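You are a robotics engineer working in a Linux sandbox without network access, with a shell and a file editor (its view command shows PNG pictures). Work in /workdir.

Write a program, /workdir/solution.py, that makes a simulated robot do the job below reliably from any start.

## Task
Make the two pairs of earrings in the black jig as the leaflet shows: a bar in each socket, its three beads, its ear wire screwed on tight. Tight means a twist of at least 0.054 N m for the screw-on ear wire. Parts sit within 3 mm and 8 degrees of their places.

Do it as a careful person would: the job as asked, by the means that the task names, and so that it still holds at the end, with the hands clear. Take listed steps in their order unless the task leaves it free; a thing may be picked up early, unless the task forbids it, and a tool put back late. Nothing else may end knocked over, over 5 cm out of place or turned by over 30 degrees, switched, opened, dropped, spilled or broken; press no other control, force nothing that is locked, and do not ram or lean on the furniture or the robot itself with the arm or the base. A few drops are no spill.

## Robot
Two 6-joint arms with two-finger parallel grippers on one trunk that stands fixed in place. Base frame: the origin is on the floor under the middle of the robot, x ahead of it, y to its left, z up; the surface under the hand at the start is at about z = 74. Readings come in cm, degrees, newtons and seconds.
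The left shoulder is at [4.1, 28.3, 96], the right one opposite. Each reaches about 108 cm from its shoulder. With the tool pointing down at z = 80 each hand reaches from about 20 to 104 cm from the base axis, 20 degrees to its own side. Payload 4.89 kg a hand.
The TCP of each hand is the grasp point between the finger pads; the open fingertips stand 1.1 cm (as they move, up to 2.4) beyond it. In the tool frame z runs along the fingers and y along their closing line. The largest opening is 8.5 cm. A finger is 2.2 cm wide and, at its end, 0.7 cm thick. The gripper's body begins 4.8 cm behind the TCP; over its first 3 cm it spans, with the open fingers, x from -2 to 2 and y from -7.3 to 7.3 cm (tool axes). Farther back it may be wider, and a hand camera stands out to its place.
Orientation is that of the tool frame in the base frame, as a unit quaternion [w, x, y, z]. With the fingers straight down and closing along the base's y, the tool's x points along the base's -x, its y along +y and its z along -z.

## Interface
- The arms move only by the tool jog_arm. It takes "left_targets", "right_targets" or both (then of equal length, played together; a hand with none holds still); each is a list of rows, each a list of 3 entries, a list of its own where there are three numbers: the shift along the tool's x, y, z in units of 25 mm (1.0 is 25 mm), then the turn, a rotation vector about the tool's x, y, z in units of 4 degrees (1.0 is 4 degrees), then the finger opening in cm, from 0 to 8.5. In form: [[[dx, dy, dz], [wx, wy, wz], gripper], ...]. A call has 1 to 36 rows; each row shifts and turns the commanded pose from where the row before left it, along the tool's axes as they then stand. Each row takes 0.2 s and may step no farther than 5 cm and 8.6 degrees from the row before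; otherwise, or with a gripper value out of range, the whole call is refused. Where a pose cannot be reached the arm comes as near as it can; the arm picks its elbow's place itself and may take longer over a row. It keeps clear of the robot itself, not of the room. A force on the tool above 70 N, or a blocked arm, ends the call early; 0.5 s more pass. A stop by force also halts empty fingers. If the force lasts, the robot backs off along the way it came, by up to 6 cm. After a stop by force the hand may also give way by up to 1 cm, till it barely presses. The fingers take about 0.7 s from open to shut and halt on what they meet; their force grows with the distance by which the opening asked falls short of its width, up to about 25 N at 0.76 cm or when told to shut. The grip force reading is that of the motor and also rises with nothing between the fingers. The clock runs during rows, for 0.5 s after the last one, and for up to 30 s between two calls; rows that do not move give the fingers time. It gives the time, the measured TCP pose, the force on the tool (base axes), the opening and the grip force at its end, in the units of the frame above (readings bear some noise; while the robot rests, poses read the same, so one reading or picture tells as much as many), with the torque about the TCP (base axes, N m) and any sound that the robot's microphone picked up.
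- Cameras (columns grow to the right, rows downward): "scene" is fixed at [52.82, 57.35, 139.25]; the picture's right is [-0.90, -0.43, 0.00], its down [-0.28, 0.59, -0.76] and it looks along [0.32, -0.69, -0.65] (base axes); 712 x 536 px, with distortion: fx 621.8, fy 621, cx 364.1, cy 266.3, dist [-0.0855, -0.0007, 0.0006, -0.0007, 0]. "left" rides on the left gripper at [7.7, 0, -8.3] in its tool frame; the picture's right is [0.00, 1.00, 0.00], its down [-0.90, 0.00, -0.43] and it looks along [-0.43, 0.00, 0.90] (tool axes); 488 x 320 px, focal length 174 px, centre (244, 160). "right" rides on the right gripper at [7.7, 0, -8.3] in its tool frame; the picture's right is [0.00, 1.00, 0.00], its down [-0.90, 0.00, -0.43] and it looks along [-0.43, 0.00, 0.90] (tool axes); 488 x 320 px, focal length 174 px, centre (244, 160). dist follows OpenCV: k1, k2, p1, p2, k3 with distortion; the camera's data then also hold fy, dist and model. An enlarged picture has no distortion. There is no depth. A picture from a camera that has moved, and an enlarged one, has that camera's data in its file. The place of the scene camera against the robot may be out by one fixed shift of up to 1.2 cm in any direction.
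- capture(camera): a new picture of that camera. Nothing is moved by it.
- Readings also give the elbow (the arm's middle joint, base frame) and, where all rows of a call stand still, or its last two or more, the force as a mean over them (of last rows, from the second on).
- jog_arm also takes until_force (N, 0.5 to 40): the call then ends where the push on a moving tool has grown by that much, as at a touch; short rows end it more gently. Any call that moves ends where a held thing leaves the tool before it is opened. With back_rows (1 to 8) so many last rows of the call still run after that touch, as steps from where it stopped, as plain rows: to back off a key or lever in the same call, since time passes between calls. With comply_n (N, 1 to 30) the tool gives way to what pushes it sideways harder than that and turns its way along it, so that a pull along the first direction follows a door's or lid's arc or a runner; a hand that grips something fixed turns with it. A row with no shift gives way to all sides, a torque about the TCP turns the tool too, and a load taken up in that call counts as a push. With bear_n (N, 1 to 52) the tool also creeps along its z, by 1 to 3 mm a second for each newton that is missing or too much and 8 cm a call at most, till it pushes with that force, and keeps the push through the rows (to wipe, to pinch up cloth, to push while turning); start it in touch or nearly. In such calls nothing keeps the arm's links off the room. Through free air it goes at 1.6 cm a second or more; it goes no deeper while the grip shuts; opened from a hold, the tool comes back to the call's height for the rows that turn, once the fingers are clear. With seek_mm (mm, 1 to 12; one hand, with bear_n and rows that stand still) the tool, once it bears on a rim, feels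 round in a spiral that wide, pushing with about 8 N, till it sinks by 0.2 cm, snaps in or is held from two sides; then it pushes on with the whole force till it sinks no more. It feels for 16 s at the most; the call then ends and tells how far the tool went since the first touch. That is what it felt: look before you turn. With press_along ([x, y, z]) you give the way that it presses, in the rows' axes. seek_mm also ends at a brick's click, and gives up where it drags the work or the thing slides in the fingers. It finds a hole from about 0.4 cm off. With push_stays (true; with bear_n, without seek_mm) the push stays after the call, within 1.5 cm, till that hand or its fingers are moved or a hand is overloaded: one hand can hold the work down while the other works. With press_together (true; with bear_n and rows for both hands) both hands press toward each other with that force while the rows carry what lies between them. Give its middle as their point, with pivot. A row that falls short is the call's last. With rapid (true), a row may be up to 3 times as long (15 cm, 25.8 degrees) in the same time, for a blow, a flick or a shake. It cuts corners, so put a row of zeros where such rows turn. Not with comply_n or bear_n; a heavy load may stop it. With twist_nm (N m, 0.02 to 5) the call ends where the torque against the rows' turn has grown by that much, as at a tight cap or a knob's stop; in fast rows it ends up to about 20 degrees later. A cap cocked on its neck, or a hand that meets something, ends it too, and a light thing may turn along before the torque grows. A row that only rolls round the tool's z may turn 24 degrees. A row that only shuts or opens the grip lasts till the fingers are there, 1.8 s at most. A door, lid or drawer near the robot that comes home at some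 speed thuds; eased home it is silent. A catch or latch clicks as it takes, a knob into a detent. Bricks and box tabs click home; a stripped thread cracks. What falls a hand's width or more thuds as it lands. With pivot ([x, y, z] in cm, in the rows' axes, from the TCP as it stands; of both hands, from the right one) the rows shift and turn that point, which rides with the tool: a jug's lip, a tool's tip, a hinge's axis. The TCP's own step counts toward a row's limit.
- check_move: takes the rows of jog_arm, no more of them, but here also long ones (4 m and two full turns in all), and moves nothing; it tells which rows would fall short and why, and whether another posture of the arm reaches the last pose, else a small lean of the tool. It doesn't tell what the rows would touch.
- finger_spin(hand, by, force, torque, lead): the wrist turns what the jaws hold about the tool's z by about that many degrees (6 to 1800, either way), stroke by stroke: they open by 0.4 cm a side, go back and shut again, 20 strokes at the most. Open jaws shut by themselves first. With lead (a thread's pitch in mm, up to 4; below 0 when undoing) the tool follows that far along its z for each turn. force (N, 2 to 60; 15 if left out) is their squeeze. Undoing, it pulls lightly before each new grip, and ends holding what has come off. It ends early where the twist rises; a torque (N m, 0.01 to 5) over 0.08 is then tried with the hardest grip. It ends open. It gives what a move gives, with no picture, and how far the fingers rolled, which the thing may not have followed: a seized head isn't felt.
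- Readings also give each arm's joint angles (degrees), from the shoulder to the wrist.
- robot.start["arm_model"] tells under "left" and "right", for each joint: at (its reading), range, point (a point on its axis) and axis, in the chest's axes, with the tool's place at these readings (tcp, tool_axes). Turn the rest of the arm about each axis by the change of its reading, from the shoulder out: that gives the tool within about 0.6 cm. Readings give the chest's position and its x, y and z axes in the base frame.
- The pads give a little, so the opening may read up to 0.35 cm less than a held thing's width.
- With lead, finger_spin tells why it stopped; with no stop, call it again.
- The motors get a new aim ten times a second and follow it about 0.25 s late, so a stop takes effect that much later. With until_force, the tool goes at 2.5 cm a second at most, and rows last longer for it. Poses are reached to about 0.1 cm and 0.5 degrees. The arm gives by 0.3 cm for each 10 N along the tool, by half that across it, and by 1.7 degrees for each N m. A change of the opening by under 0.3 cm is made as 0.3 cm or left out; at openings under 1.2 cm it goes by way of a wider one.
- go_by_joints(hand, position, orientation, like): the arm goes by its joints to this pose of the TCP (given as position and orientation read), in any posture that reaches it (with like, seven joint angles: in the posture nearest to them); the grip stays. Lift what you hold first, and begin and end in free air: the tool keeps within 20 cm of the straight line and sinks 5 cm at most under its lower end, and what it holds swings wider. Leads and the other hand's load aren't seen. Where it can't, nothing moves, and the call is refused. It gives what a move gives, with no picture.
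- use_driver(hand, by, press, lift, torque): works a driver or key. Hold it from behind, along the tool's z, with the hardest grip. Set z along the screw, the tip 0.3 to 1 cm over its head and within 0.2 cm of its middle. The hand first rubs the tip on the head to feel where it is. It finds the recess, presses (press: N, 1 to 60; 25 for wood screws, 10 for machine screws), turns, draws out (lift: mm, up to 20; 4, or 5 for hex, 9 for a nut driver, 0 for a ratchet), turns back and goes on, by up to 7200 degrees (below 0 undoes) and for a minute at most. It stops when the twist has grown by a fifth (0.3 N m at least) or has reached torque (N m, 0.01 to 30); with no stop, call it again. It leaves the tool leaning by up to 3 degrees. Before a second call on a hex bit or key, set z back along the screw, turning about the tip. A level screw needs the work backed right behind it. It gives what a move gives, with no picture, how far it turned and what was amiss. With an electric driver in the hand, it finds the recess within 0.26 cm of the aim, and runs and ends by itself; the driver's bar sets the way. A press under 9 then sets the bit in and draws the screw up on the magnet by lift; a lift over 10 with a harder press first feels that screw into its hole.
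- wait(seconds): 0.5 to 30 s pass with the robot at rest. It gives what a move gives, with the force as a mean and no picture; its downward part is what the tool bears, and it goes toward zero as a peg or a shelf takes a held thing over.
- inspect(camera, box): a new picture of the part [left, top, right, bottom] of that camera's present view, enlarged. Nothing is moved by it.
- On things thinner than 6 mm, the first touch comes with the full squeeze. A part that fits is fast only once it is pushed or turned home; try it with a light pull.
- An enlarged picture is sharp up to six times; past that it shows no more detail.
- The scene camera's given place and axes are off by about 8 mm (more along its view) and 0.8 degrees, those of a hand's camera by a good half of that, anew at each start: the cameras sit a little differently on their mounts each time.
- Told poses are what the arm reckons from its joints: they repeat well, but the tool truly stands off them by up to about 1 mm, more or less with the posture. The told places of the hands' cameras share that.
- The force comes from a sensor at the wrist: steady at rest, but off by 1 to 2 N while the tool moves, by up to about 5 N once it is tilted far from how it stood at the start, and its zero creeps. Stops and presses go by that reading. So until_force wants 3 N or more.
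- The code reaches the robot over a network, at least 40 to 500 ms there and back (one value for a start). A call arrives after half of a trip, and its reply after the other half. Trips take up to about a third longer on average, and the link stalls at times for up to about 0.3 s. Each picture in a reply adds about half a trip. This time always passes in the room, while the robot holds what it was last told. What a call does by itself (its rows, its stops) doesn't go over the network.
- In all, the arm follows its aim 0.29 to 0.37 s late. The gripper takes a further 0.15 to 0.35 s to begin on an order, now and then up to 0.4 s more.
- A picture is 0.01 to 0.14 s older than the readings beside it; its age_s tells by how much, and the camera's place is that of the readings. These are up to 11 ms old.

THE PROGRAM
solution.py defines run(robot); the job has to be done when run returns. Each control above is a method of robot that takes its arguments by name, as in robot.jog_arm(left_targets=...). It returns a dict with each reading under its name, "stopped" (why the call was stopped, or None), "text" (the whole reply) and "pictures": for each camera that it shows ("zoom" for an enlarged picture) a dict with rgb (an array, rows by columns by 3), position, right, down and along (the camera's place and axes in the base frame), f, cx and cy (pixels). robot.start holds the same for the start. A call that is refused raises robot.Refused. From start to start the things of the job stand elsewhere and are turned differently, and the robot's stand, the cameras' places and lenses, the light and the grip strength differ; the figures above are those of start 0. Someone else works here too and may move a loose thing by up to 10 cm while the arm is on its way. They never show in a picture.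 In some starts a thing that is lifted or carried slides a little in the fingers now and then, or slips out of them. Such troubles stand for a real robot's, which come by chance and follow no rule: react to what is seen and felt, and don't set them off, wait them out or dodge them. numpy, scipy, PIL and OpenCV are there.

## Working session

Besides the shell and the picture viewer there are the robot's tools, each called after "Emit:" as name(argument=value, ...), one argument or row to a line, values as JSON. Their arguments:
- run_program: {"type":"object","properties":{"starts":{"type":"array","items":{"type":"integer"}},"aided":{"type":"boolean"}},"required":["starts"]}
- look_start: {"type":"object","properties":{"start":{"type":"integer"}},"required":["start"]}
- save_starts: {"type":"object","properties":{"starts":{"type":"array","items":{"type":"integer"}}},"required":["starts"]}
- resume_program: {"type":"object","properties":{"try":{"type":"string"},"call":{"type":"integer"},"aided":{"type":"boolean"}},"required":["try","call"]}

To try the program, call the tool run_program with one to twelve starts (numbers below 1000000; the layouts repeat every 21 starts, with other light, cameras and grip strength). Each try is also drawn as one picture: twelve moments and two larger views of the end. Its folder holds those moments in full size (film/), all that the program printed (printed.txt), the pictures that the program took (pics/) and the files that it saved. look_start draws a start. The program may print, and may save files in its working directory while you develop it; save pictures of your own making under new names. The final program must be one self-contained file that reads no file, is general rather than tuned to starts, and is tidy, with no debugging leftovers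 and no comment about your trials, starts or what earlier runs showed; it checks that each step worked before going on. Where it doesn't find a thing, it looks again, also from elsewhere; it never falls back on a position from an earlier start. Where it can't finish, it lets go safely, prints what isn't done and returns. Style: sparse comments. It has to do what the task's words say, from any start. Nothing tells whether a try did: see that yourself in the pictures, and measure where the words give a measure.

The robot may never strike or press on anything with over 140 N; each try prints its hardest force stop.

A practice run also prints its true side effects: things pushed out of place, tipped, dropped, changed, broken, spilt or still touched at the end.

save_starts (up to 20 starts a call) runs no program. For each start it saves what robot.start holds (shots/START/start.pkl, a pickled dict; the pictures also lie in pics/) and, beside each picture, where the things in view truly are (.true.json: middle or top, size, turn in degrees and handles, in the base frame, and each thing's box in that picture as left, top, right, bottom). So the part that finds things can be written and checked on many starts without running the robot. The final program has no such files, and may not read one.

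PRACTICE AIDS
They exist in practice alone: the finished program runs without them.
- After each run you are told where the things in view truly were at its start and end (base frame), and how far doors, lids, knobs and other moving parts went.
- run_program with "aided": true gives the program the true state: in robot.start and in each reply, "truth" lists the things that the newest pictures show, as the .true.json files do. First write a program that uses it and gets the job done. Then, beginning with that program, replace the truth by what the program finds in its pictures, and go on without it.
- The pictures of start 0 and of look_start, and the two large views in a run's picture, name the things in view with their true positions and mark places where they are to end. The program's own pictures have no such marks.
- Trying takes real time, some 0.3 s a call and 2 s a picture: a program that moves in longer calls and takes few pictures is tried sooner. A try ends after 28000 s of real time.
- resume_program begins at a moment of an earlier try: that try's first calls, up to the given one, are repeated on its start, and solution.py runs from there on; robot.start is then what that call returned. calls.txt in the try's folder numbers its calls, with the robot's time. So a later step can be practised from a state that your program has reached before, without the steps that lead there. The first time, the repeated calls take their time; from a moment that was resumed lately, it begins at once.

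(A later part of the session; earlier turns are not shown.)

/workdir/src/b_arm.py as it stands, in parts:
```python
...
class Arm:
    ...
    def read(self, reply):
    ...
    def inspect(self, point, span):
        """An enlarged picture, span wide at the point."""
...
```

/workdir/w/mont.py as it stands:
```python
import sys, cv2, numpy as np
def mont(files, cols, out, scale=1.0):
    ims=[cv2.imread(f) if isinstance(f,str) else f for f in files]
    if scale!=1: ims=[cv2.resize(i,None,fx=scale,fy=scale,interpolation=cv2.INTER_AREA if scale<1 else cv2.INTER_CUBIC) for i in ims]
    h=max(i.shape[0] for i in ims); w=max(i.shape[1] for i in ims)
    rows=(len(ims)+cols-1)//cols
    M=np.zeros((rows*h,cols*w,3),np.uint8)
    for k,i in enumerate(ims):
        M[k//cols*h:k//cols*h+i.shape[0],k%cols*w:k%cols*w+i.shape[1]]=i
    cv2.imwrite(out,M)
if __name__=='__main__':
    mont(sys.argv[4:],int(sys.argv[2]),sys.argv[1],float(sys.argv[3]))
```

```bash
cd /workdir; python3 - <<'E'
import glob,re
for f in sorted(glob.glob('runs/0[34]*_start*/notes.txt')):
    n=int(f.split('/')[1][:3])
    if n<33: continue
    L=open(f).read().splitlines()
    for i,l in enumerate(L):
        if re.search(r'plan wire.* None t',l):
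            m=re.search(r'plan wire \d (\w+) (\[.*?\]) lies (\d+) tilt (\S+) (\[.*?\]) (\S+) (\S+)',l)
            nxt=[]
            for k in L[i+1:i+40]:
                if ' plan ' in k: break
                if re.search(r'grip wire|TROUBLE|not there|LAY DOWN',k): nxt.append(re.sub(r'\[.*','',k.split(' ',1)[1])[:40])
            print(f.split('/')[1][:11],l.split()[0],m[2],m[3],m[4],m[5],round(float(m[6]),1),'|',' ; '.join(nxt).replace('grip wire ','').replace('LAY DOWN wire','LD'))
E
```

```text
034_start12 493 [ 7.28 28.14 -1.92] 88 0 [-1.26  0.75  1.83] 3.7 | TROUBLE wire 1 <run_path>.Trouble: the w ; not there wire 
034_start12 532 [ -9.31 -11.84  -1.11] 90 0 [-0.5   0.    1.93] 2.5 | right 1.16  ; LD 1
034_start15 402 [ 6.79 27.83 -1.82] 65 0 [-0.16  0.77  1.78] 4.3 | TROUBLE wire 0 <run_path>.Trouble: a fin
034_start15 413 [ 6.75 27.82 -1.79] 66 0 [-0.75  0.89  1.93] 4.4 | TROUBLE wire 0 <run_path>.Trouble: a fin
034_start15 423 [ 6.79 27.85 -1.83] 67 0 [-0.17  0.78  1.81] 4.3 | TROUBLE wire 0 <run_path>.Trouble: a fin
034_start15 434 [ 6.85 28.02 -1.63] 68 0 [-0.13  0.79  1.74] 4.3 | TROUBLE wire 0 <run_path>.Trouble: a fin
034_start15 443 [ 6.79 27.83 -1.8 ] 66 0 [-0.15  0.78  1.72] 4.3 | TROUBLE wire 0 <run_path>.Trouble: a fin
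034_start15 452 [ 6.86 27.88 -1.87] 65 0 [-0.23  0.75  1.72] 4.3 | TROUBLE wire 0 <run_path>.Trouble: a fin
034_start15 461 [ 6.75 27.95 -1.63] 71 0 [0.6  0.69 1.83] 4.2 | TROUBLE wire 0 <run_path>.Trouble: a fin
034_start15 470 [ 6.8  27.82 -1.84] 66 0 [-0.17  0.77  1.81] 4.3 | TROUBLE wire 0 <run_path>.Trouble: a fin
034_start17 499 [-8.68 18.24 -1.14] 90 0 [ 0.82 -0.75  1.93] 4.1 | left 1.2  ; LD 0
034_start18 395 [-3.37 27.8  -1.81] 71 0 [-0.55  0.89  1.84] 4.1 | left 3.24  ; LD 0
034_start3 491 [-16.33   3.66  -1.17] 87 0 [ 0.91 -1.02  1.85] 3.9 | right 3.1  ; LD 1
034_start3 584 [-15.88 -25.22  -1.13] 87 0 [2.7  0.46 2.02] 2.0 | right 0.11  ; LD 2 ; not there wire 
034_start4 668 [-18.78  -5.73  -1.69] 90 0 [-0.57 -1.02  1.84] 4.3 | left 3.03  ; LD 3
034_start8 444 [-15.64  11.92  -1.08] 91 0 [ 0.82 -0.75  1.88] 4.1 | left 0.0  ; TROUBLE wire 0 <run_path>.Trouble: the f ; not there wire 
034_start8 615 [-15.55 -15.88  -1.08] 88 0 [ 0.46 -0.94  1.86] 4.5 | right 3.24  ; LD 2
034_start8 704 [-15.34   3.32  -1.12] 90 0 [0.46 1.03 1.86] 4.3 | left 3.04  ; LD 3
034_start9 411 [-8.69 25.43 -1.08] 88 0 [ 1.1  -0.9   1.82] 4.2 | left 3.04  ; LD 0
034_start9 575 [ -0.05 -13.49  -1.16] 87 0 [-0.81  0.75  1.89] 4.1 | right 2.91  ; LD 2
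038_start12 490 [ 7.48 28.08 -1.92] 88 0 [-1.26  0.75  1.83] 3.3 | left 0.36  ; LD 1
038_start12 590 [ -9.31 -11.85  -1.1 ] 90 0 [-0.5   0.    1.93] 2.5 | right 1.2  ; LD 2
038_start13 427 [-18.55   7.62  -1.67] 77 0 [-0.36 -0.85  2.25] 4.3 | left 1.84  ; LD 0
038_start13 648 [-18.41  -5.84  -1.92] 87 0 [-0.48  1.    1.89] 3.6 | right 3.24  ; LD 2
038_start15 424 [ 6.8  27.82 -1.81] 67 0 [-0.82  0.    1.86] 2.4 | left 1.47  ; LD 0
038_start15 621 [-16.05 -19.82  -1.15] 90 0 [ 1.09 -0.75  1.93] 4.1 | right 1.15  ; LD 2 ; not there wire 
038_start15 694 [-19.03   1.48  -1.89] 89 0 [-0.66  1.03  1.89] 4.3 | right 3.04  ; LD 2
038_start16 779 [-16.02  -5.8   -1.11] 89 0 [0.93 0.94 1.85] 4.5 | right 3.23  ; LD 3
038_start20 452 [ 2.05 27.86 -1.88] 91 0 [1.13 0.01 1.98] 2.3 | left 1.16  ; LD 0
038_start22 393 [-15.63  17.47  -1.13] 89 0 [ 0.46 -0.94  1.85] 4.1 | left 3.2  ; LD 0
038_start23 591 [-18.45  16.9   -1.89] 88 0 [-0.48  1.    1.86] 3.6 | left 3.19  ; LD 0
038_start23 878 [-19.34   4.83  -1.92] 88 0 [-0.13  0.93  1.86] 4.5 | left 3.23  ; LD 3
038_start26 512 [-18.47  16.36  -1.91] 88 0 [-0.92  1.02  1.93] 4.3 | left 3.05  ; LD 1
038_start3 490 [-16.25   3.86  -1.21] 87 0 [ 0.91 -1.02  1.86] 4.3 | right 3.02  ; LD 1
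038_start3 588 [-16.22 -25.04  -1.12] 90 0 [2.7  0.46 1.95] 1.6 | right 0.07  ; LD 2 ; not there wire 
038_start3 695 [-18.9   19.03  -1.96] 90 0 [-0.67  0.9   1.88] 4.2 | left 2.99  ; LD 3
039_start46 700 [-19.07  -5.82  -1.63] 91 0 [-0.56 -1.03  1.85] 4.3 | left 3.08  ; LD 3
039_start49 436 [-15.82   7.02  -1.08] 88 0 [ 1.1  -0.9   1.83] 4.2 | left 3.0  ; LD 0
039_start49 783 [-1.46 -6.15  0.24] 70 -36 [1.08 0.47 3.74] 2.0 | right 0.12  ; LD 3 ; TROUBLE wire 3 <run_path>.Trouble: the h ; TROUBLE outer  ~~~~~~~~^^^^^^^^^^^^^^^
039_start50 475 [-15.73  11.82  -1.12] 90 0 [ 0.82 -0.75  1.92] 4.1 | left 1.2  ; LD 1 ; TROUBLE wire 1 <run_path>.Trouble: the h
039_start50 492 [-15.4    3.19  -1.07] 89 0 [0.47 1.03 1.87] 4.3 | left 1.13  ; TROUBLE wire 1 <run_path>.Trouble: the h
039_start50 693 [-16.36  10.64  -1.1 ] 67 12 [0.39 0.91 2.26] 4.4 | TROUBLE wire 3 <run_path>.Trouble: the w ; not there wire 
039_start50 706 [-15.9    0.45  -1.11] 90 0 [0.92 1.   1.83] 4.4 | right 3.24  ; LD 3
039_start51 398 [-5.95 29.18 -1.91] 90 0 [-0.67  0.9   1.88] 4.2 | left 3.0  ; LD 0
039_start51 414 [-8.49 25.47 -1.15] 89 0 [ 0.67 -0.9   1.9 ] 3.8 | left 3.04  ; LD 0
039_start51 590 [ -0.26 -13.5   -1.15] 87 0 [-0.81  0.75  2.01] 4.1 | right 1.28  ; LD 2 ; not there wire 
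039_start51 737 [-7.07  6.12 -1.04] 88 0 [0.82 0.75 1.85] 4.1 | left 1.2  ; LD 3 ; TROUBLE wire 3 <run_path>.Trouble: the h
039_start56 638 [-15.63 -17.37  -1.1 ] 87 0 [0.45 1.01 1.94] 3.9 | right 3.09  ; LD 3
039_start57 405 [ 6.24 27.9  -1.22] 91 0 [ 1.91 -0.    2.63] 2.4 | left 0.0  ; TROUBLE wire 0 <run_path>.Trouble: the f
039_start57 418 [ 6.24 28.3  -1.85] 83 0 [-0.74  0.01  1.93] 1.9 | left 1.45  ; LD 0
039_start57 608 [-16.   -19.88  -1.1 ] 90 0 [ 1.09 -0.75  1.93] 4.1 | right 1.48  ; LD 2 ; not there wire 
039_start57 637 [-10.47   1.73  -1.08] 89 0 [-0.5   0.    1.93] 2.5 | right 1.16  ; LD 2 ; not there wire 
039_start57 663 [-16.15  -3.75  -1.04] 88 0 [ 1.89 -0.39  2.11] 2.4 | right 0.09  ; LD 2
039_start57 774 [-18.96   1.35  -1.92] 88 0 [-0.63  1.02  1.92] 4.3 | right 3.04  ; LD 3
039_start61 528 [-18.82  11.11  -1.92] 92 0 [-0.66  1.02  1.81] 4.3 | left 3.08  ; LD 1
040_start1 568 [-15.68  17.43  -1.14] 89 0 [ 0.47 -1.    1.85] 4.0 | left 3.25  ; LD 0
040_start1 621 [-7.75  2.71 -1.1 ] 88 0 [ 0.5  -0.    1.93] 2.5 | right 1.16  ; LD 1
040_start1 640 [-9.48  2.92 -1.08] 88 0 [ 0.5  -0.    1.93] 2.5 | left 1.19  ; LD 1
040_start1 657 [-9.45  2.93 -1.1 ] 88 0 [0.5  0.   1.93] 2.5 | left 1.19  ; LD 1
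040_start1 676 [-9.46  2.89 -1.09] 88 0 [0.5  0.   1.93] 2.5 | left 1.19  ; LD 1
040_start12 687 [ 7.4  28.13 -1.93] 87 0 [-1.26  0.74  1.9 ] 3.7 | left 1.2  ; LD 0
040_start12 724 [ -9.35 -11.84  -1.09] 89 0 [-0.64  0.9   1.86] 4.2 | right 3.04  ; LD 2
040_start14 684 [2.34 6.98 0.06] 90 0 [ 2.4  -0.44  2.24] 2.4 | left 0.15  ; LD 0
040_start14 796 [-15.83 -17.22  -1.11] 88 0 [0.45 1.03 1.84] 3.9 | right 3.04  ; LD 3
040_start16 661 [-15.97  -5.88  -1.13] 88 0 [0.93 0.93 1.86] 4.5 | right 3.23  ; LD 3
040_start18 563 [-3.41 27.76 -1.78] 70 0 [-0.57  0.88  1.81] 3.6 | left 3.24  ; LD 0
040_start19 950 [-18.87  11.14  -1.85] 93 0 [-1.08  0.9   1.88] 4.2 | right 3.0  ; LD 0
040_start3 689 [-16.34   3.82  -1.14] 86 0 [ 0.91 -1.01  1.88] 3.9 | right 3.02  ; LD 1
040_start3 734 [ 6.07  3.77 -1.1 ] 88 6 [0.66 0.9  1.94] 4.2 | right 3.02  ; LD 1
040_start3 752 [-9.42  0.05 -1.15] 86 0 [0.   0.   1.89] 2.7 | right 1.4  ; LD 1
040_start3 792 [-16.16 -25.1   -1.06] 89 0 [2.7  0.46 1.97] 1.6 | right 0.11  ; LD 2
040_start3 831 [-2.03 -4.11  0.21] 91 52 [0.87 0.   2.16] 2.0 | right 1.44  ; LD 2
040_start3 849 [-9.6  -0.05 -1.09] 90 0 [0.   0.   1.93] 2.5 | right 1.15  ; LD 2
040_start3 887 [-18.93  18.99  -1.94] 89 0 [-0.67  0.9   1.9 ] 4.2 | left 2.99  ; LD 3
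040_start54 564 [ 7.46 28.1  -1.88] 86 0 [-1.24  0.75  1.93] 3.3 | left 2.88  ; LD 1
040_start54 625 [ -9.44 -11.76  -1.08] 89 0 [-0.5   0.    1.93] 2.5 | right 1.15  ; LD 2
040_start54 700 [-6.85 -4.93 -1.09] 88 -12 [-0.5  -0.    2.06] 2.5 | right 1.22  ; LD 3
040_start7 492 [-15.74   7.13  -1.13] 88 0 [ 1.1  -0.9   1.83] 4.2 | left 3.0  ; LD 0
040_start7 552 [-4.83 -2.37 -1.14] 87 0 [-0.25  1.02  1.85] 4.3 | right 3.04  ; LD 1
041_start62 438 [ 1.79 27.91 -1.9 ] 88 0 [1.12 0.   1.98] 2.3 | left 1.22  ; LD 0
041_start64 422 [-15.61  17.52  -1.11] 89 0 [ 0.47 -1.    1.83] 4.0 | left 3.2  ; LD 0 ; TROUBLE wire 0 <run_path>.Trouble: the h ; TROUBLE outer ution.py", line 750, in pa
041_start66 518 [-16.31   3.8   -1.11] 90 0 [ 0.92 -1.03  1.87] 3.9 | right 3.04  ; LD 1
041_start66 613 [-16.16 -25.1   -1.09] 89 0 [2.7  0.46 1.95] 1.6 | right 0.06  ; LD 2
041_start66 708 [-18.87  19.06  -1.87] 89 0 [-0.67  0.9   1.93] 4.2 | left 3.01  ; LD 3
041_start67 704 [-18.96  -5.66  -1.67] 87 0 [-0.57 -1.    2.05] 4.3 | left 3.04  ; LD 3
041_start68 502 [-18.52  16.3   -1.88] 88 0 [-0.66  1.02  1.93] 4.3 | left 3.07  ; LD 1 ; TROUBLE wire 1 <run_path>.Trouble: the h
041_start69 659 [-16.03 -15.99  -1.1 ] 93 12 [ 1.28 -0.9   1.77] 3.4 | right 2.99  ; LD 3 ; TROUBLE wire 3 <run_path>.Trouble: the h
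041_start69 674 [-15.83  -8.75  -1.1 ] 90 0 [ 0.89 -0.84  1.91] 4.4 | right 3.17  ; LD 3
041_start70 397 [-15.82   7.01  -1.1 ] 88 0 [ 1.1  -0.9   1.84] 4.2 | left 3.0  ; LD 0
041_start70 574 [  0.17 -18.59  -1.11] 87 0 [-0.66 -0.71  1.85] 4.2 | right 1.2  ; LD 2
041_start71 473 [-15.73  11.84  -1.07] 90 0 [ 0.82 -0.75  1.9 ] 4.1 | left 1.47  ; LD 1
041_start71 572 [-15.44 -15.89  -1.12] 88 0 [ 0.46 -0.93  1.9 ] 4.5 | right 3.24  ; LD 2
041_start71 673 [-15.34   3.21  -1.13] 88 0 [0.46 1.03 1.91] 4.3 | left 3.09  ; LD 3
041_start72 402 [-6.03 29.14 -1.96] 90 0 [-0.67  0.9   1.87] 4.2 | left 3.0  ; LD 0
041_start72 416 [-8.58 25.44 -1.07] 88 0 [ 0.67 -0.9   1.92] 3.8 | left 3.0  ; LD 0
041_start72 585 [ -0.06 -13.49  -1.07] 87 0 [-0.81  0.75  1.82] 4.1 | right 1.36  ; LD 2
042_start75 464 [ 7.2  28.16 -1.9 ] 86 0 [-1.25  0.75  1.91] 3.7 | left 1.2  ; LD 1
042_start75 555 [ -9.34 -11.84  -1.05] 89 0 [-0.5   0.    1.93] 2.5 | right 1.17  ; LD 2
042_start76 448 [-18.43   7.59  -1.76] 60 0 [-0.91  0.01  1.87] 2.4 | left 1.45  ; LD 0
042_start76 818 [-18.36  -5.89  -1.89] 89 0 [-0.46  0.94  1.84] 4.1 | right 3.25  ; LD 3
042_start77 626 [-15.73 -17.26  -1.12] 89 0 [0.45 1.03 1.83] 3.9 | right 3.04  ; LD 3
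042_start78 575 [ 6.77 27.83 -1.82] 64 0 [ 0.81 -0.    1.89] 2.4 | left 1.48  ; LD 0
042_start78 693 [-18.99   1.44  -1.89] 87 0 [-0.64  1.02  1.91] 4.3 | right 3.02  ; LD 1
042_start78 899 [-16.04 -19.83  -1.1 ] 89 0 [ 1.09 -0.75  1.93] 4.1 | right 1.69  ; LD 3
042_start79 627 [-15.96  -5.94  -1.16] 90 0 [0.93 0.93 1.89] 4.5 | right 3.24  ; LD 3
042_start81 409 [-3.64 28.31 -1.79] 65 0 [-0.69  0.91  1.94] 4.5 | left 3.23  ; LD 0
042_start82 564 [-18.71  11.33  -1.88] 91 0 [-0.66  1.03  1.83] 4.3 | left 3.03  ; LD 1
042_start83 403 [ 1.97 27.89 -1.87] 88 0 [1.13 0.   2.  ] 2.3 | left 1.21  ; LD 0
042_start84 409 [ 4.88 17.19 -1.37] 97 -28 [-0.8  -0.    2.18] 2.5 | TROUBLE wire 0 <run_path>.Trouble: the w ; not there wire 
042_start86 400 [-18.52  16.86  -1.9 ] 88 0 [-0.48  1.    1.88] 3.6 | left 3.19  ; LD 0
042_start86 415 [-16.29   9.45  -1.09] 91 0 [1.13 0.02 1.92] 2.7 | left 1.19  ; LD 0
042_start86 694 [-19.35   4.77  -1.9 ] 88 0 [-0.13  0.94  1.88] 4.5 | left 3.25  ; LD 3
```

```bash
cd /workdir; cp solution.py /workdir/final_043.py; cp -r src /tmp/src_043; cat > solution.py <<'E'
import numpy as np
def show(t,r):
    print(t,r['time_s'],r['left_position'],r['left_opening'],r['left_grip_force'],r['left_wrist_force'],r['stopped'])
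def run(robot):
    show('start',robot.start)
    robot.inspect(camera='left',box=[144,60,344,230])
    r=robot.jog_arm(left_targets=[[[0,0,0],[0,0,0],0]]); show('shut',r)
    robot.inspect(camera='left',box=[144,60,344,230])
    r=robot.jog_arm(left_targets=[[[0,0,-1],[0,0,0],0]]); show('lift',r)
    robot.inspect(camera='left',box=[144,60,344,230])
E
```

```text
(no output)
```

Emit:
resume_program(
  try="runs/043_start89",
  call=510,
)

```text
start 89: the program ran to its end; ended at 922 s after 5 calls; force stops 0; side effects: ew hook1 is still touched; picture: runs/044_start89/film.png
truly, at the start (base frame, cm): earring bar middle [89.7, 3.3, 77.6], turned -90.0 degrees; chunky pink bicone middle [73.1, 0.5, 75.6], turned 75.0 degrees; silver rondelle middle [81.2, 13.5, 75.2], turned -9.0 degrees; chunky pink bicone middle [77.1, 6.9, 75.6], turned 31.0 degrees; earring bar middle [89.7, 7.9, 77.6], turned -90.0 degrees; chunky pink bicone middle [90.6, 18.6, 74.8], turned -52.0 degrees; silver rondelle middle [71.2, 15.4, 75.2], turned 150.0 degrees; chunky pink bicone middle [78.8, 2.7, 75.6], turned 117.0 degrees; earring bar middle [89.7, -23.7, 77.6], turned -90.0 degrees; chunky purple bicone middle [70.4, -7.5, 75.6], turned 112.0 degrees; silver rondelle middle [70.7, -17.8, 75.2], turned -67.0 degrees; chunky teal bicone middle [78.9, -0.8, 75.6], turned 50.0 degrees; earring bar middle [89.7, -28.3, 77.6], turned -90.0 degrees; chunky purple bicone middle [83.6, -32.6, 75.6], turned -13.0 degrees; silver rondelle middle [83.6, -22.6, 75.2], turned -127.0 degrees; chunky teal bicone middle [72.9, -43.9, 74.8], turned 168.0 degrees
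truly, at the end (base frame, cm): earring bar middle [84.2, -8.0, 78.8], turned -90.0 degrees; chunky pink bicone middle [84.2, -8.0, 80.3], turned 91.0 degrees; chunky pink bicone middle [84.3, -3.6, 80.3], turned 1.0 degrees; earring bar middle [84.2, -3.6, 78.8], turned -93.0 degrees; chunky pink bicone middle [84.3, -3.6, 77.9], turned -18.0 degrees; chunky pink bicone middle [84.3, -7.9, 77.9], turned 112.0 degrees; earring bar middle [84.2, -12.4, 78.8], turned -89.0 degrees; chunky purple bicone middle [84.2, -16.9, 77.9], turned 158.0 degrees; silver rondelle middle [84.3, -12.4, 79.1], turned -54.0 degrees; chunky teal bicone middle [84.3, -12.4, 80.3], turned 75.0 degrees; earring bar middle [84.2, -16.8, 78.8], turned -88.0 degrees; chunky purple bicone middle [84.3, -12.5, 77.9], turned 67.0 degrees; silver rondelle middle [84.2, -8.0, 79.1], turned -38.0 degrees; chunky teal bicone middle [84.3, -16.9, 80.3], turned -150.0 degrees; screw-on ear wire middle [65.3, 5.1, 77.0], turned -1.0 degrees; screw-on ear wire middle [84.4, -3.9, 82.6], turned 115.0 degrees
start 917.1 [64.84, 5.2, 76.54] 4.29 0.1 [0.1, 0.1, 0.6] None
shut 919.7 [64.84, 5.2, 76.54] 3.07 37.2 [0.2, 0.4, 0.7] None
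lift 921.2 [64.81, 5.16, 79.04] 3.07 37.1 [0.3, -0.2, 0.7] None
```

```bash
cd /workdir; cat > solution.py <<'E'
import numpy as np
def show(t,r):
    print(t,r['time_s'],r['left_position'],r['left_orientation'],r['left_opening'],r['left_grip_force'],r['left_wrist_force'],r['stopped'])
def run(robot):
    show('start',robot.start)
    robot.inspect(camera='left',box=[144,60,344,230])
    r=robot.jog_arm(left_targets=[[[0,0,.6],[0,0,0],0]]); show('down',r)
    robot.inspect(camera='left',box=[144,60,344,230])
    r=robot.jog_arm(left_targets=[[[0,0,1.5/11/2.5],[0,0,0],0]]*11,until_force=4); show('feel',r)
    robot.inspect(camera='left',box=[144,60,344,230])
    w=r['left_opening']
    for g in (w+.35,w+1.6):
        r=robot.jog_arm(left_targets=[[[0,0,0],[0,0,0],g]]); show('open',r)
        robot.inspect(camera='left',box=[144,60,344,230])
    r=robot.jog_arm(left_targets=[[[0,0,-1],[0,0,0],g]]); show('lift',r)
    robot.inspect(camera='left',box=[144,60,344,230])
E
```

```text
(no output)
```

Emit:
resume_program(
  try="runs/043_start89",
  call=513,
)

```text
start 89: the program ran to its end; ended at 936 s after 11 calls; force stops 0; side effects: ew hook1 is still touched; picture: runs/045_start89/film.png
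truly, at the start (base frame, cm): earring bar middle [89.7, 3.3, 77.6], turned -90.0 degrees; chunky pink bicone middle [73.1, 0.5, 75.6], turned 75.0 degrees; silver rondelle middle [81.2, 13.5, 75.2], turned -9.0 degrees; chunky pink bicone middle [77.1, 6.9, 75.6], turned 31.0 degrees; earring bar middle [89.7, 7.9, 77.6], turned -90.0 degrees; chunky pink bicone middle [90.6, 18.6, 74.8], turned -52.0 degrees; silver rondelle middle [71.2, 15.4, 75.2], turned 150.0 degrees; chunky pink bicone middle [78.8, 2.7, 75.6], turned 117.0 degrees; earring bar middle [89.7, -23.7, 77.6], turned -90.0 degrees; chunky purple bicone middle [70.4, -7.5, 75.6], turned 112.0 degrees; silver rondelle middle [70.7, -17.8, 75.2], turned -67.0 degrees; chunky teal bicone middle [78.9, -0.8, 75.6], turned 50.0 degrees; earring bar middle [89.7, -28.3, 77.6], turned -90.0 degrees; chunky purple bicone middle [83.6, -32.6, 75.6], turned -13.0 degrees; silver rondelle middle [83.6, -22.6, 75.2], turned -127.0 degrees; chunky teal bicone middle [72.9, -43.9, 74.8], turned 168.0 degrees
truly, at the end (base frame, cm): earring bar middle [84.6, -12.5, 78.8], turned -89.0 degrees; chunky purple bicone middle [84.6, -17.0, 77.9], turned 157.0 degrees; chunky teal bicone middle [84.7, -12.5, 80.3], turned 75.0 degrees; earring bar middle [84.6, -16.9, 78.8], turned -89.0 degrees; chunky purple bicone middle [84.7, -12.6, 77.9], turned 66.0 degrees; chunky teal bicone middle [84.6, -17.0, 80.3], turned -151.0 degrees; screw-on ear wire middle [72.5, -9.8, 77.9], turned -123.0 degrees; screw-on ear wire middle [70.9, -22.6, 75.7], turned 4.0 degrees; screw-on ear wire middle [70.4, -34.3, 75.3], turned 165.0 degrees; earring project board middle [81.6, -10.3, 74.7], turned -90.0 degrees; earring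 jig middle [84.6, -10.4, 75.6], turned -90.0 degrees; earring leaflet middle [110.1, -12.4, 87.3], turned -94.0 degrees
start 925.3 [73.96, -8.99, 80.07] [0.001, 0.763, 0.647, -0.001] 0.09 27.8 [0.8, 0.0, 1.0] None
down 926.9 [73.96, -8.98, 78.54] [0.001, 0.763, 0.647, -0.001] 0.09 28.5 [0.3, -0.5, 0.6] None
feel 930.2 [73.98, -8.96, 77.49] [0.001, 0.763, 0.647, -0.001] 0.09 28.1 [0.2, 0.3, 1.5] stopped in row 10 (left hand): the force on the tool changed by as much as was asked; the commanded pose now lies on the row's line, as far along as the tool got
open 932.2 [73.98, -8.96, 77.5] [0.001, 0.765, 0.644, -0.001] 0.09 0.3 [0.3, 0.3, 1.1] None
open 934.2 [73.97, -8.96, 77.49] [0.001, 0.765, 0.644, -0.001] 1.68 0.0 [-0.1, 0.1, 1.3] None
lift 935.7 [73.96, -8.97, 79.98] [0.001, 0.765, 0.644, -0.001] 1.68 0.1 [0.2, 0.0, 0.6] None
```

```bash
cd /workdir; python3 w/mont.py w/m1.png 3 1 $(ls runs/045_start89/pics/*zoom.png | tail -6)
```

```text
(no output)
```

View /workdir/w/m1.png

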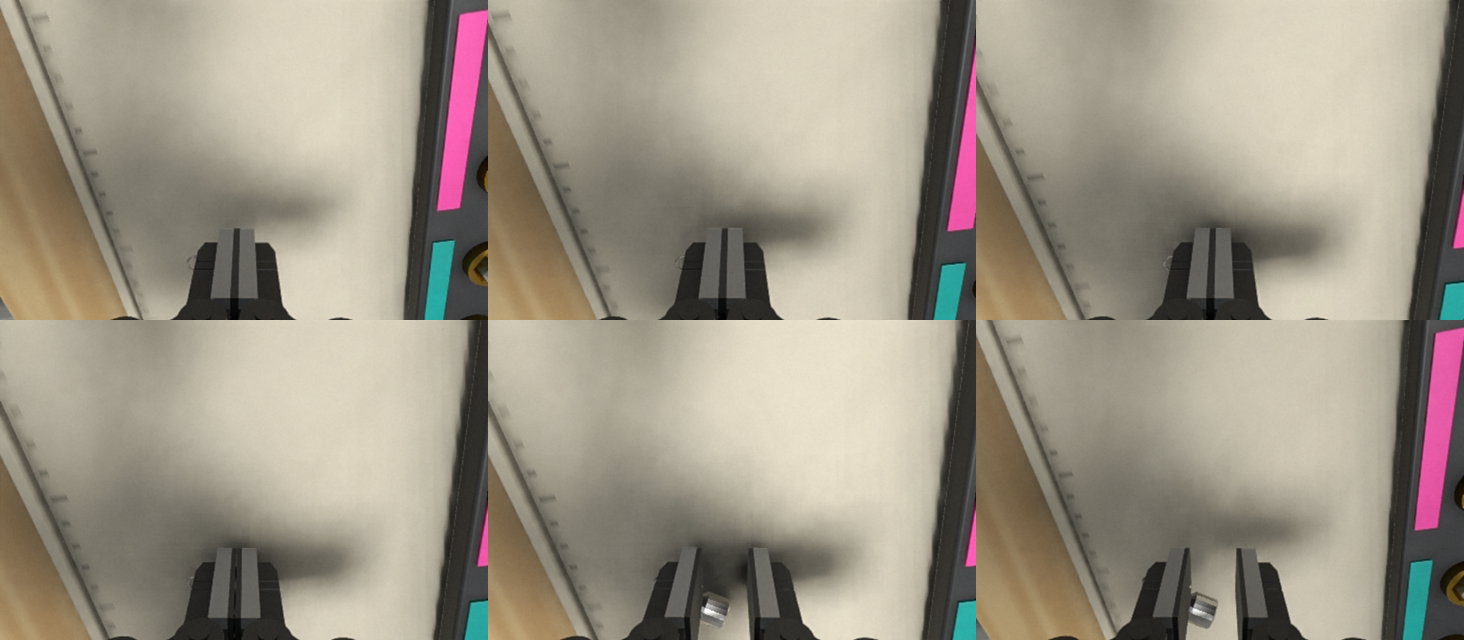

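```bash
cd /workdir; cat > solution.py <<'E'
import numpy as np
def show(t,r):
    print(t,r['time_s'],r['left_position'],r['left_orientation'],r['left_opening'],r['left_grip_force'],r['left_wrist_force'],r['stopped'])
def run(robot):
    show('start',robot.start)
    print(robot.start['text'][-400:])
    robot.inspect(camera='left',box=[184,130,304,230])
E
```

```text
(no output)
```

Emit:
resume_program(
  try="runs/043_start89",
  call=512,
)

```text
start 89: the program ran to its end; ended at 921 s after 1 calls; force stops 0; side effects: ew hook1 is still touched; picture: runs/046_start89/film.png
truly, at the start (base frame, cm): earring bar middle [89.7, 3.3, 77.6], turned -90.0 degrees; chunky pink bicone middle [73.1, 0.5, 75.6], turned 75.0 degrees; silver rondelle middle [81.2, 13.5, 75.2], turned -9.0 degrees; chunky pink bicone middle [77.1, 6.9, 75.6], turned 31.0 degrees; earring bar middle [89.7, 7.9, 77.6], turned -90.0 degrees; chunky pink bicone middle [90.6, 18.6, 74.8], turned -52.0 degrees; silver rondelle middle [71.2, 15.4, 75.2], turned 150.0 degrees; chunky pink bicone middle [78.8, 2.7, 75.6], turned 117.0 degrees; earring bar middle [89.7, -23.7, 77.6], turned -90.0 degrees; chunky purple bicone middle [70.4, -7.5, 75.6], turned 112.0 degrees; silver rondelle middle [70.7, -17.8, 75.2], turned -67.0 degrees; chunky teal bicone middle [78.9, -0.8, 75.6], turned 50.0 degrees; earring bar middle [89.7, -28.3, 77.6], turned -90.0 degrees; chunky purple bicone middle [83.6, -32.6, 75.6], turned -13.0 degrees; silver rondelle middle [83.6, -22.6, 75.2], turned -127.0 degrees; chunky teal bicone middle [72.9, -43.9, 74.8], turned 168.0 degrees
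truly, at the end (base frame, cm): earring bar middle [84.7, -8.2, 78.8], turned -90.0 degrees; chunky pink bicone middle [84.6, -8.2, 80.3], turned 90.0 degrees; chunky pink bicone middle [84.7, -3.7, 80.3], turned 2.0 degrees; chunky pink bicone middle [84.7, -3.7, 77.9], turned -18.0 degrees; chunky pink bicone middle [84.7, -8.1, 77.9], turned 112.0 degrees; chunky purple bicone middle [84.6, -17.0, 77.9], turned 157.0 degrees; chunky teal bicone middle [84.6, -12.5, 80.3], turned 75.0 degrees; earring bar middle [84.6, -16.9, 78.8], turned -89.0 degrees; chunky purple bicone middle [84.7, -12.6, 77.9], turned 66.0 degrees; chunky teal bicone middle [84.6, -17.0, 80.3], turned -151.0 degrees; screw-on ear wire middle [65.0, 5.6, 77.0], turned -26.0 degrees; screw-on ear wire middle [84.8, -4.0, 82.6], turned 115.0 degrees; screw-on ear wire middle [70.9, -22.6, 75.7], turned 4.0 degrees; screw-on ear wire middle [70.4, -34.3, 75.3], turned 165.0 degrees; earring project board middle [81.6, -10.3, 74.7], turned -90.0 degrees; earring jig middle [84.6, -10.4, 75.6], turned -90.0 degrees
start 920.4 [63.86, 6.14, 79.08] [-0.001, 0.001, 1.0, 0.002] 0.09 27.8 [0.7, -0.2, 0.6] None
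.001, 1.0, -0.001]
right_wrist_force: [0.6, -0.3, -0.4]
right_moment: [0.04, 0.09, 0.0]
right_opening: 2.67
right_grip_force: 0.0
right_joint angles: [-9.7, -10.4, 0.0, 114.7, 104.5, 90.1, -9.8]
right_elbow: [-1.4, -40.01, 137.8]
left joints allow a turn about the tool's z of: [190.0, -150.0]
chest position: [-0.0, 0.02, 95.99]
chest axes: [[1.0, 0.0, 0.0], [0.0, 1.0, -0.0001], [0.0, 0.0001, 1.0]]
```

```bash
cd /workdir; python3 w/mont.py w/m1.png 2 1.3 $(ls runs/044_start89/pics/*zoom.png | tail -3) $(ls runs/046_start89/pics/*zoom.png | tail -1)
```

```text
(no output)
```

View /workdir/w/m1.png

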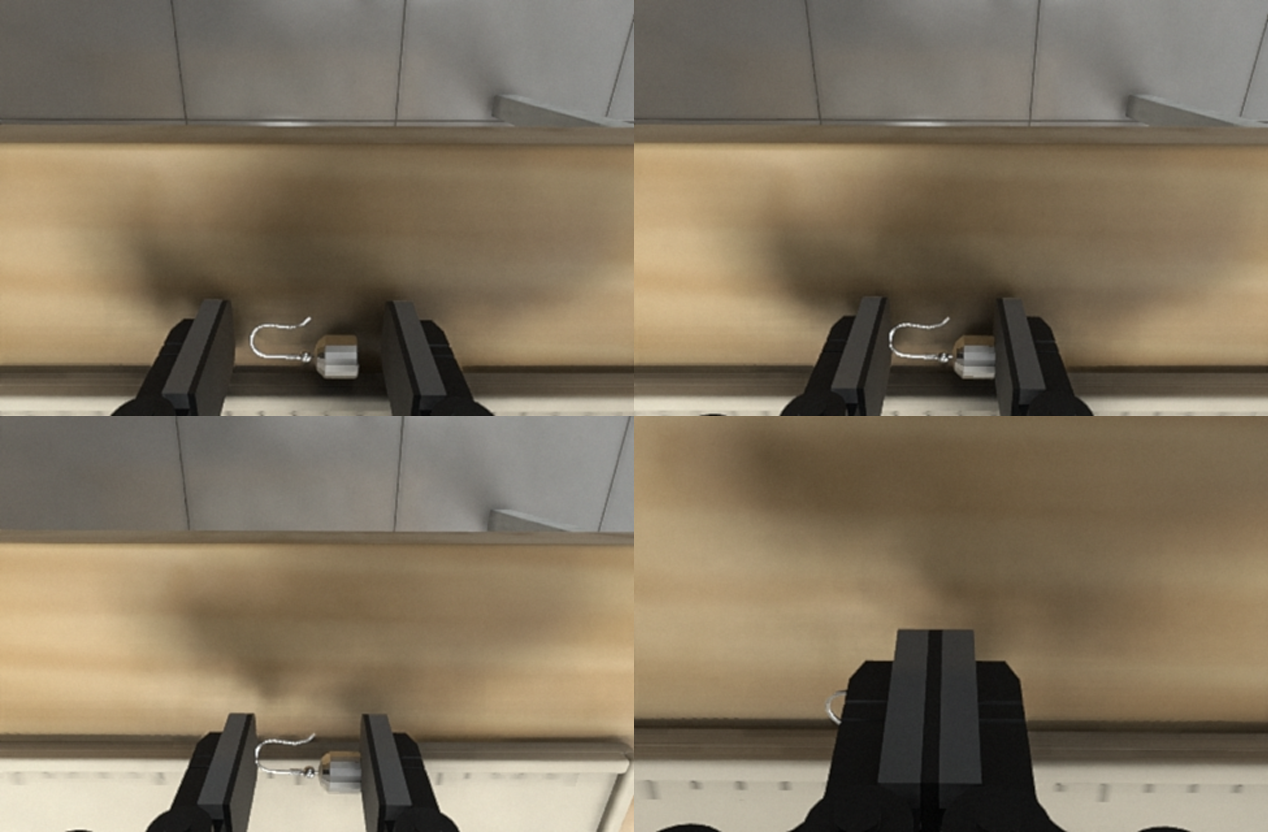

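Emit:
resume_program(
  try="runs/043_start89",
  call=511,
)

```text
start 89: the program ran to its end; ended at 920 s after 1 calls; force stops 0; side effects: ew hook1 is still touched; picture: runs/047_start89/film.png
truly, at the start (base frame, cm): earring bar middle [89.7, 3.3, 77.6], turned -90.0 degrees; chunky pink bicone middle [73.1, 0.5, 75.6], turned 75.0 degrees; silver rondelle middle [81.2, 13.5, 75.2], turned -9.0 degrees; chunky pink bicone middle [77.1, 6.9, 75.6], turned 31.0 degrees; earring bar middle [89.7, 7.9, 77.6], turned -90.0 degrees; chunky pink bicone middle [90.6, 18.6, 74.8], turned -52.0 degrees; silver rondelle middle [71.2, 15.4, 75.2], turned 150.0 degrees; chunky pink bicone middle [78.8, 2.7, 75.6], turned 117.0 degrees; earring bar middle [89.7, -23.7, 77.6], turned -90.0 degrees; chunky purple bicone middle [70.4, -7.5, 75.6], turned 112.0 degrees; silver rondelle middle [70.7, -17.8, 75.2], turned -67.0 degrees; chunky teal bicone middle [78.9, -0.8, 75.6], turned 50.0 degrees; earring bar middle [89.7, -28.3, 77.6], turned -90.0 degrees; chunky purple bicone middle [83.6, -32.6, 75.6], turned -13.0 degrees; silver rondelle middle [83.6, -22.6, 75.2], turned -127.0 degrees; chunky teal bicone middle [72.9, -43.9, 74.8], turned 168.0 degrees
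truly, at the end (base frame, cm): earring bar middle [84.7, -8.2, 78.8], turned -90.0 degrees; chunky pink bicone middle [84.6, -8.2, 80.3], turned 90.0 degrees; chunky pink bicone middle [84.7, -3.7, 80.3], turned 2.0 degrees; chunky pink bicone middle [84.7, -3.7, 77.9], turned -18.0 degrees; chunky pink bicone middle [84.7, -8.1, 77.9], turned 112.0 degrees; chunky purple bicone middle [84.6, -17.0, 77.9], turned 157.0 degrees; chunky teal bicone middle [84.7, -12.5, 80.3], turned 75.0 degrees; earring bar middle [84.6, -16.9, 78.8], turned -89.0 degrees; chunky purple bicone middle [84.7, -12.6, 77.9], turned 66.0 degrees; chunky teal bicone middle [84.6, -17.0, 80.3], turned -151.0 degrees; screw-on ear wire middle [65.8, 4.6, 74.7], turned -27.0 degrees; screw-on ear wire middle [84.8, -4.0, 82.6], turned 115.0 degrees; screw-on ear wire middle [70.9, -22.6, 75.7], turned 4.0 degrees; screw-on ear wire middle [70.4, -34.3, 75.3], turned 165.0 degrees; earring project board middle [81.6, -10.3, 74.7], turned -90.0 degrees; earring jig middle [84.6, -10.4, 75.6], turned -90.0 degrees
start 919.3 [64.7, 5.17, 76.72] [-0.001, 0.001, 1.0, 0.003] 0.09 27.9 [-5.9, -0.8, 7.8] None
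0, 0.0, -0.7]
right_mean force: [0.86, -0.01, -0.54]
right_moment: [0.0, 0.15, -0.01]
right_opening: 2.67
right_grip_force: 0.0
right_joint angles: [-9.7, -10.4, 0.0, 114.7, 104.5, 90.1, -9.8]
right_elbow: [-1.41, -40.0, 137.79]
left joints allow a turn about the tool's z of: [190.0, -150.0]
chest position: [-0.02, 0.01, 95.99]
chest axes: [[1.0, 0.0, 0.0003], [0.0, 1.0, 0.0], [-0.0003, 0.0, 1.0]]
```

```bash
cd /workdir; cat > solution.py <<'E'
import numpy as np
def run(robot):
    def jog(d,g,n=1):
        return robot.jog_arm(left_targets=[[[x/2.5 for x in d],[0,0,0],g]]*n)
    rng=np.random.default_rng(1)
    for g in [2.7]*8+[2.5]*6+[0]*8:
        off=np.array([rng.uniform(-.1,.1),rng.uniform(-.15,.15),0]).round(1)
        jog(off,4.3)
        a=jog((0,0,0),g)
        b=jog((0,0,-2.5),g)
        robot.inspect(camera='left',box=[184,130,304,230])
        c=jog((0,0,2.5),g)
        print(g,off[:2],a['left_opening'],a['left_grip_force'],a['left_wrist_force'],'|',b['left_opening'],c['left_opening'],c['left_wrist_force'])
        jog((0,0,0),4.3); jog(-off,4.3)
E
```

```text
(no output)
```

Emit:
resume_program(
  try="runs/043_start89",
  call=510,
)

```text
start 89: the program ran to its end; ended at 1094 s after 154 calls; force stops 0; side effects: none; picture: runs/048_start89/film.png
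truly, at the start (base frame, cm): earring bar middle [89.7, 3.3, 77.6], turned -90.0 degrees; chunky pink bicone middle [73.1, 0.5, 75.6], turned 75.0 degrees; silver rondelle middle [81.2, 13.5, 75.2], turned -9.0 degrees; chunky pink bicone middle [77.1, 6.9, 75.6], turned 31.0 degrees; earring bar middle [89.7, 7.9, 77.6], turned -90.0 degrees; chunky pink bicone middle [90.6, 18.6, 74.8], turned -52.0 degrees; silver rondelle middle [71.2, 15.4, 75.2], turned 150.0 degrees; chunky pink bicone middle [78.8, 2.7, 75.6], turned 117.0 degrees; earring bar middle [89.7, -23.7, 77.6], turned -90.0 degrees; chunky purple bicone middle [70.4, -7.5, 75.6], turned 112.0 degrees; silver rondelle middle [70.7, -17.8, 75.2], turned -67.0 degrees; chunky teal bicone middle [78.9, -0.8, 75.6], turned 50.0 degrees; earring bar middle [89.7, -28.3, 77.6], turned -90.0 degrees; chunky purple bicone middle [83.6, -32.6, 75.6], turned -13.0 degrees; silver rondelle middle [83.6, -22.6, 75.2], turned -127.0 degrees; chunky teal bicone middle [72.9, -43.9, 74.8], turned 168.0 degrees
truly, at the end (base frame, cm): earring bar middle [84.2, -8.0, 78.8], turned -90.0 degrees; chunky pink bicone middle [84.2, -8.0, 80.3], turned 91.0 degrees; chunky pink bicone middle [84.3, -3.6, 80.3], turned 1.0 degrees; earring bar middle [84.2, -3.6, 78.8], turned -93.0 degrees; chunky pink bicone middle [84.3, -3.6, 77.9], turned -18.0 degrees; chunky pink bicone middle [84.3, -7.9, 77.9], turned 112.0 degrees; chunky purple bicone middle [84.2, -16.9, 77.9], turned 158.0 degrees; chunky teal bicone middle [84.3, -12.4, 80.3], turned 75.0 degrees; earring bar middle [84.2, -16.8, 78.8], turned -88.0 degrees; chunky purple bicone middle [84.3, -12.5, 77.9], turned 67.0 degrees; chunky teal bicone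 middle [84.3, -16.9, 80.3], turned -150.0 degrees; screw-on ear wire middle [65.8, 5.1, 74.5], turned 2.0 degrees; screw-on ear wire middle [84.4, -3.9, 82.6], turned 115.0 degrees; screw-on ear wire middle [69.2, -22.8, 75.3], turned 6.0 degrees; screw-on ear wire middle [70.0, -34.2, 75.3], turned 165.0 degrees; earring project board middle [81.2, -10.2, 74.7], turned -90.0 degrees
2.7 [0.  0.1] 2.67 0.1 [0.0, 0.1, 0.5] | 2.67 2.67 [0.0, 0.1, 2.6]
2.7 [-0.1  0.1] 3.04 14.2 [0.1, -0.1, 0.6] | 3.04 3.04 [-1.4, 0.7, 3.6]
2.7 [-0. -0.] 3.04 14.3 [0.4, 0.0, 1.0] | 3.04 3.04 [0.7, 0.0, 0.7]
2.7 [ 0.1 -0. ] 3.04 14.5 [0.8, 0.1, 0.7] | 3.04 3.04 [0.4, -0.6, 0.2]
2.7 [ 0.  -0.1] 3.07 14.2 [0.4, -0.1, 0.4] | 3.07 3.07 [0.1, 0.2, 1.0]
2.7 [0.1 0. ] 3.07 14.4 [0.5, 0.1, 0.6] | 3.07 3.07 [-0.6, 0.3, 1.2]
2.7 [-0.   0.1] 3.04 14.1 [-0.3, 0.4, 0.7] | 3.04 3.04 [0.5, 0.2, 0.5]
2.7 [-0. -0.] 3.04 14.3 [0.1, 0.2, 0.8] | 3.04 3.04 [0.3, -0.4, 0.4]
2.5 [-0.1 -0. ] 3.07 21.3 [0.2, 0.2, 0.5] | 3.07 3.07 [0.3, -0.5, 0.8]
2.5 [-0.1 -0.1] 3.04 22.1 [-0.4, 0.1, 0.7] | 3.04 3.04 [0.2, -0.2, 0.7]
2.5 [ 0.1 -0.1] 3.04 22.0 [0.2, 0.1, 0.4] | 3.04 3.04 [-0.5, 0.5, 1.7]
2.5 [-0.   0.1] 3.04 21.9 [-0.5, -0.4, 0.5] | 3.04 3.04 [-0.7, 0.1, 2.4]
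2.5 [0.1 0.1] 3.04 21.9 [0.2, -0.6, 1.4] | 3.04 3.04 [-0.3, -0.4, 0.7]
2.5 [ 0.  -0.1] 3.04 21.6 [0.2, -0.2, 0.8] | 3.04 3.04 [0.6, 0.5, 1.1]
0 [-0.1  0.1] 3.04 36.5 [1.0, 0.0, -0.1] | 3.04 3.04 [-0.4, -0.7, 0.1]
0 [ 0.  -0.1] 3.07 36.5 [0.5, 0.3, 0.4] | 3.07 3.07 [-0.3, 0.0, 1.1]
0 [0.  0.1] 3.07 37.3 [0.2, -0.1, 1.1] | 3.07 3.07 [-2.2, 0.3, 4.2]
0 [0.  0.1] 3.07 36.8 [-0.1, -0.3, 0.8] | 3.07 3.07 [-0.9, -0.3, 2.3]
0 [-0.1  0. ] 3.07 37.3 [-0.4, -0.2, 0.9] | 3.07 3.04 [-0.5, -0.8, 0.7]
0 [-0.  -0.1] 3.07 36.7 [0.3, -0.1, 0.6] | 3.07 3.07 [-0.5, -0.7, 1.8]
0 [0.  0.1] 3.07 36.5 [-0.2, -0.5, 0.9] | 3.07 3.07 [0.0, -0.1, 1.6]
0 [ 0.  -0.1] 3.07 37.0 [-0.2, -0.2, 1.0] | 3.07 3.07 [-0.1, 0.0, 0.9]
```

```bash
cd /workdir; python3 w/mont.py w/m1.png 6 .5 $(ls runs/048_start89/pics/*zoom.png | sort -t/ -k4 -n | tail -22)
```

```text
(no output)
```

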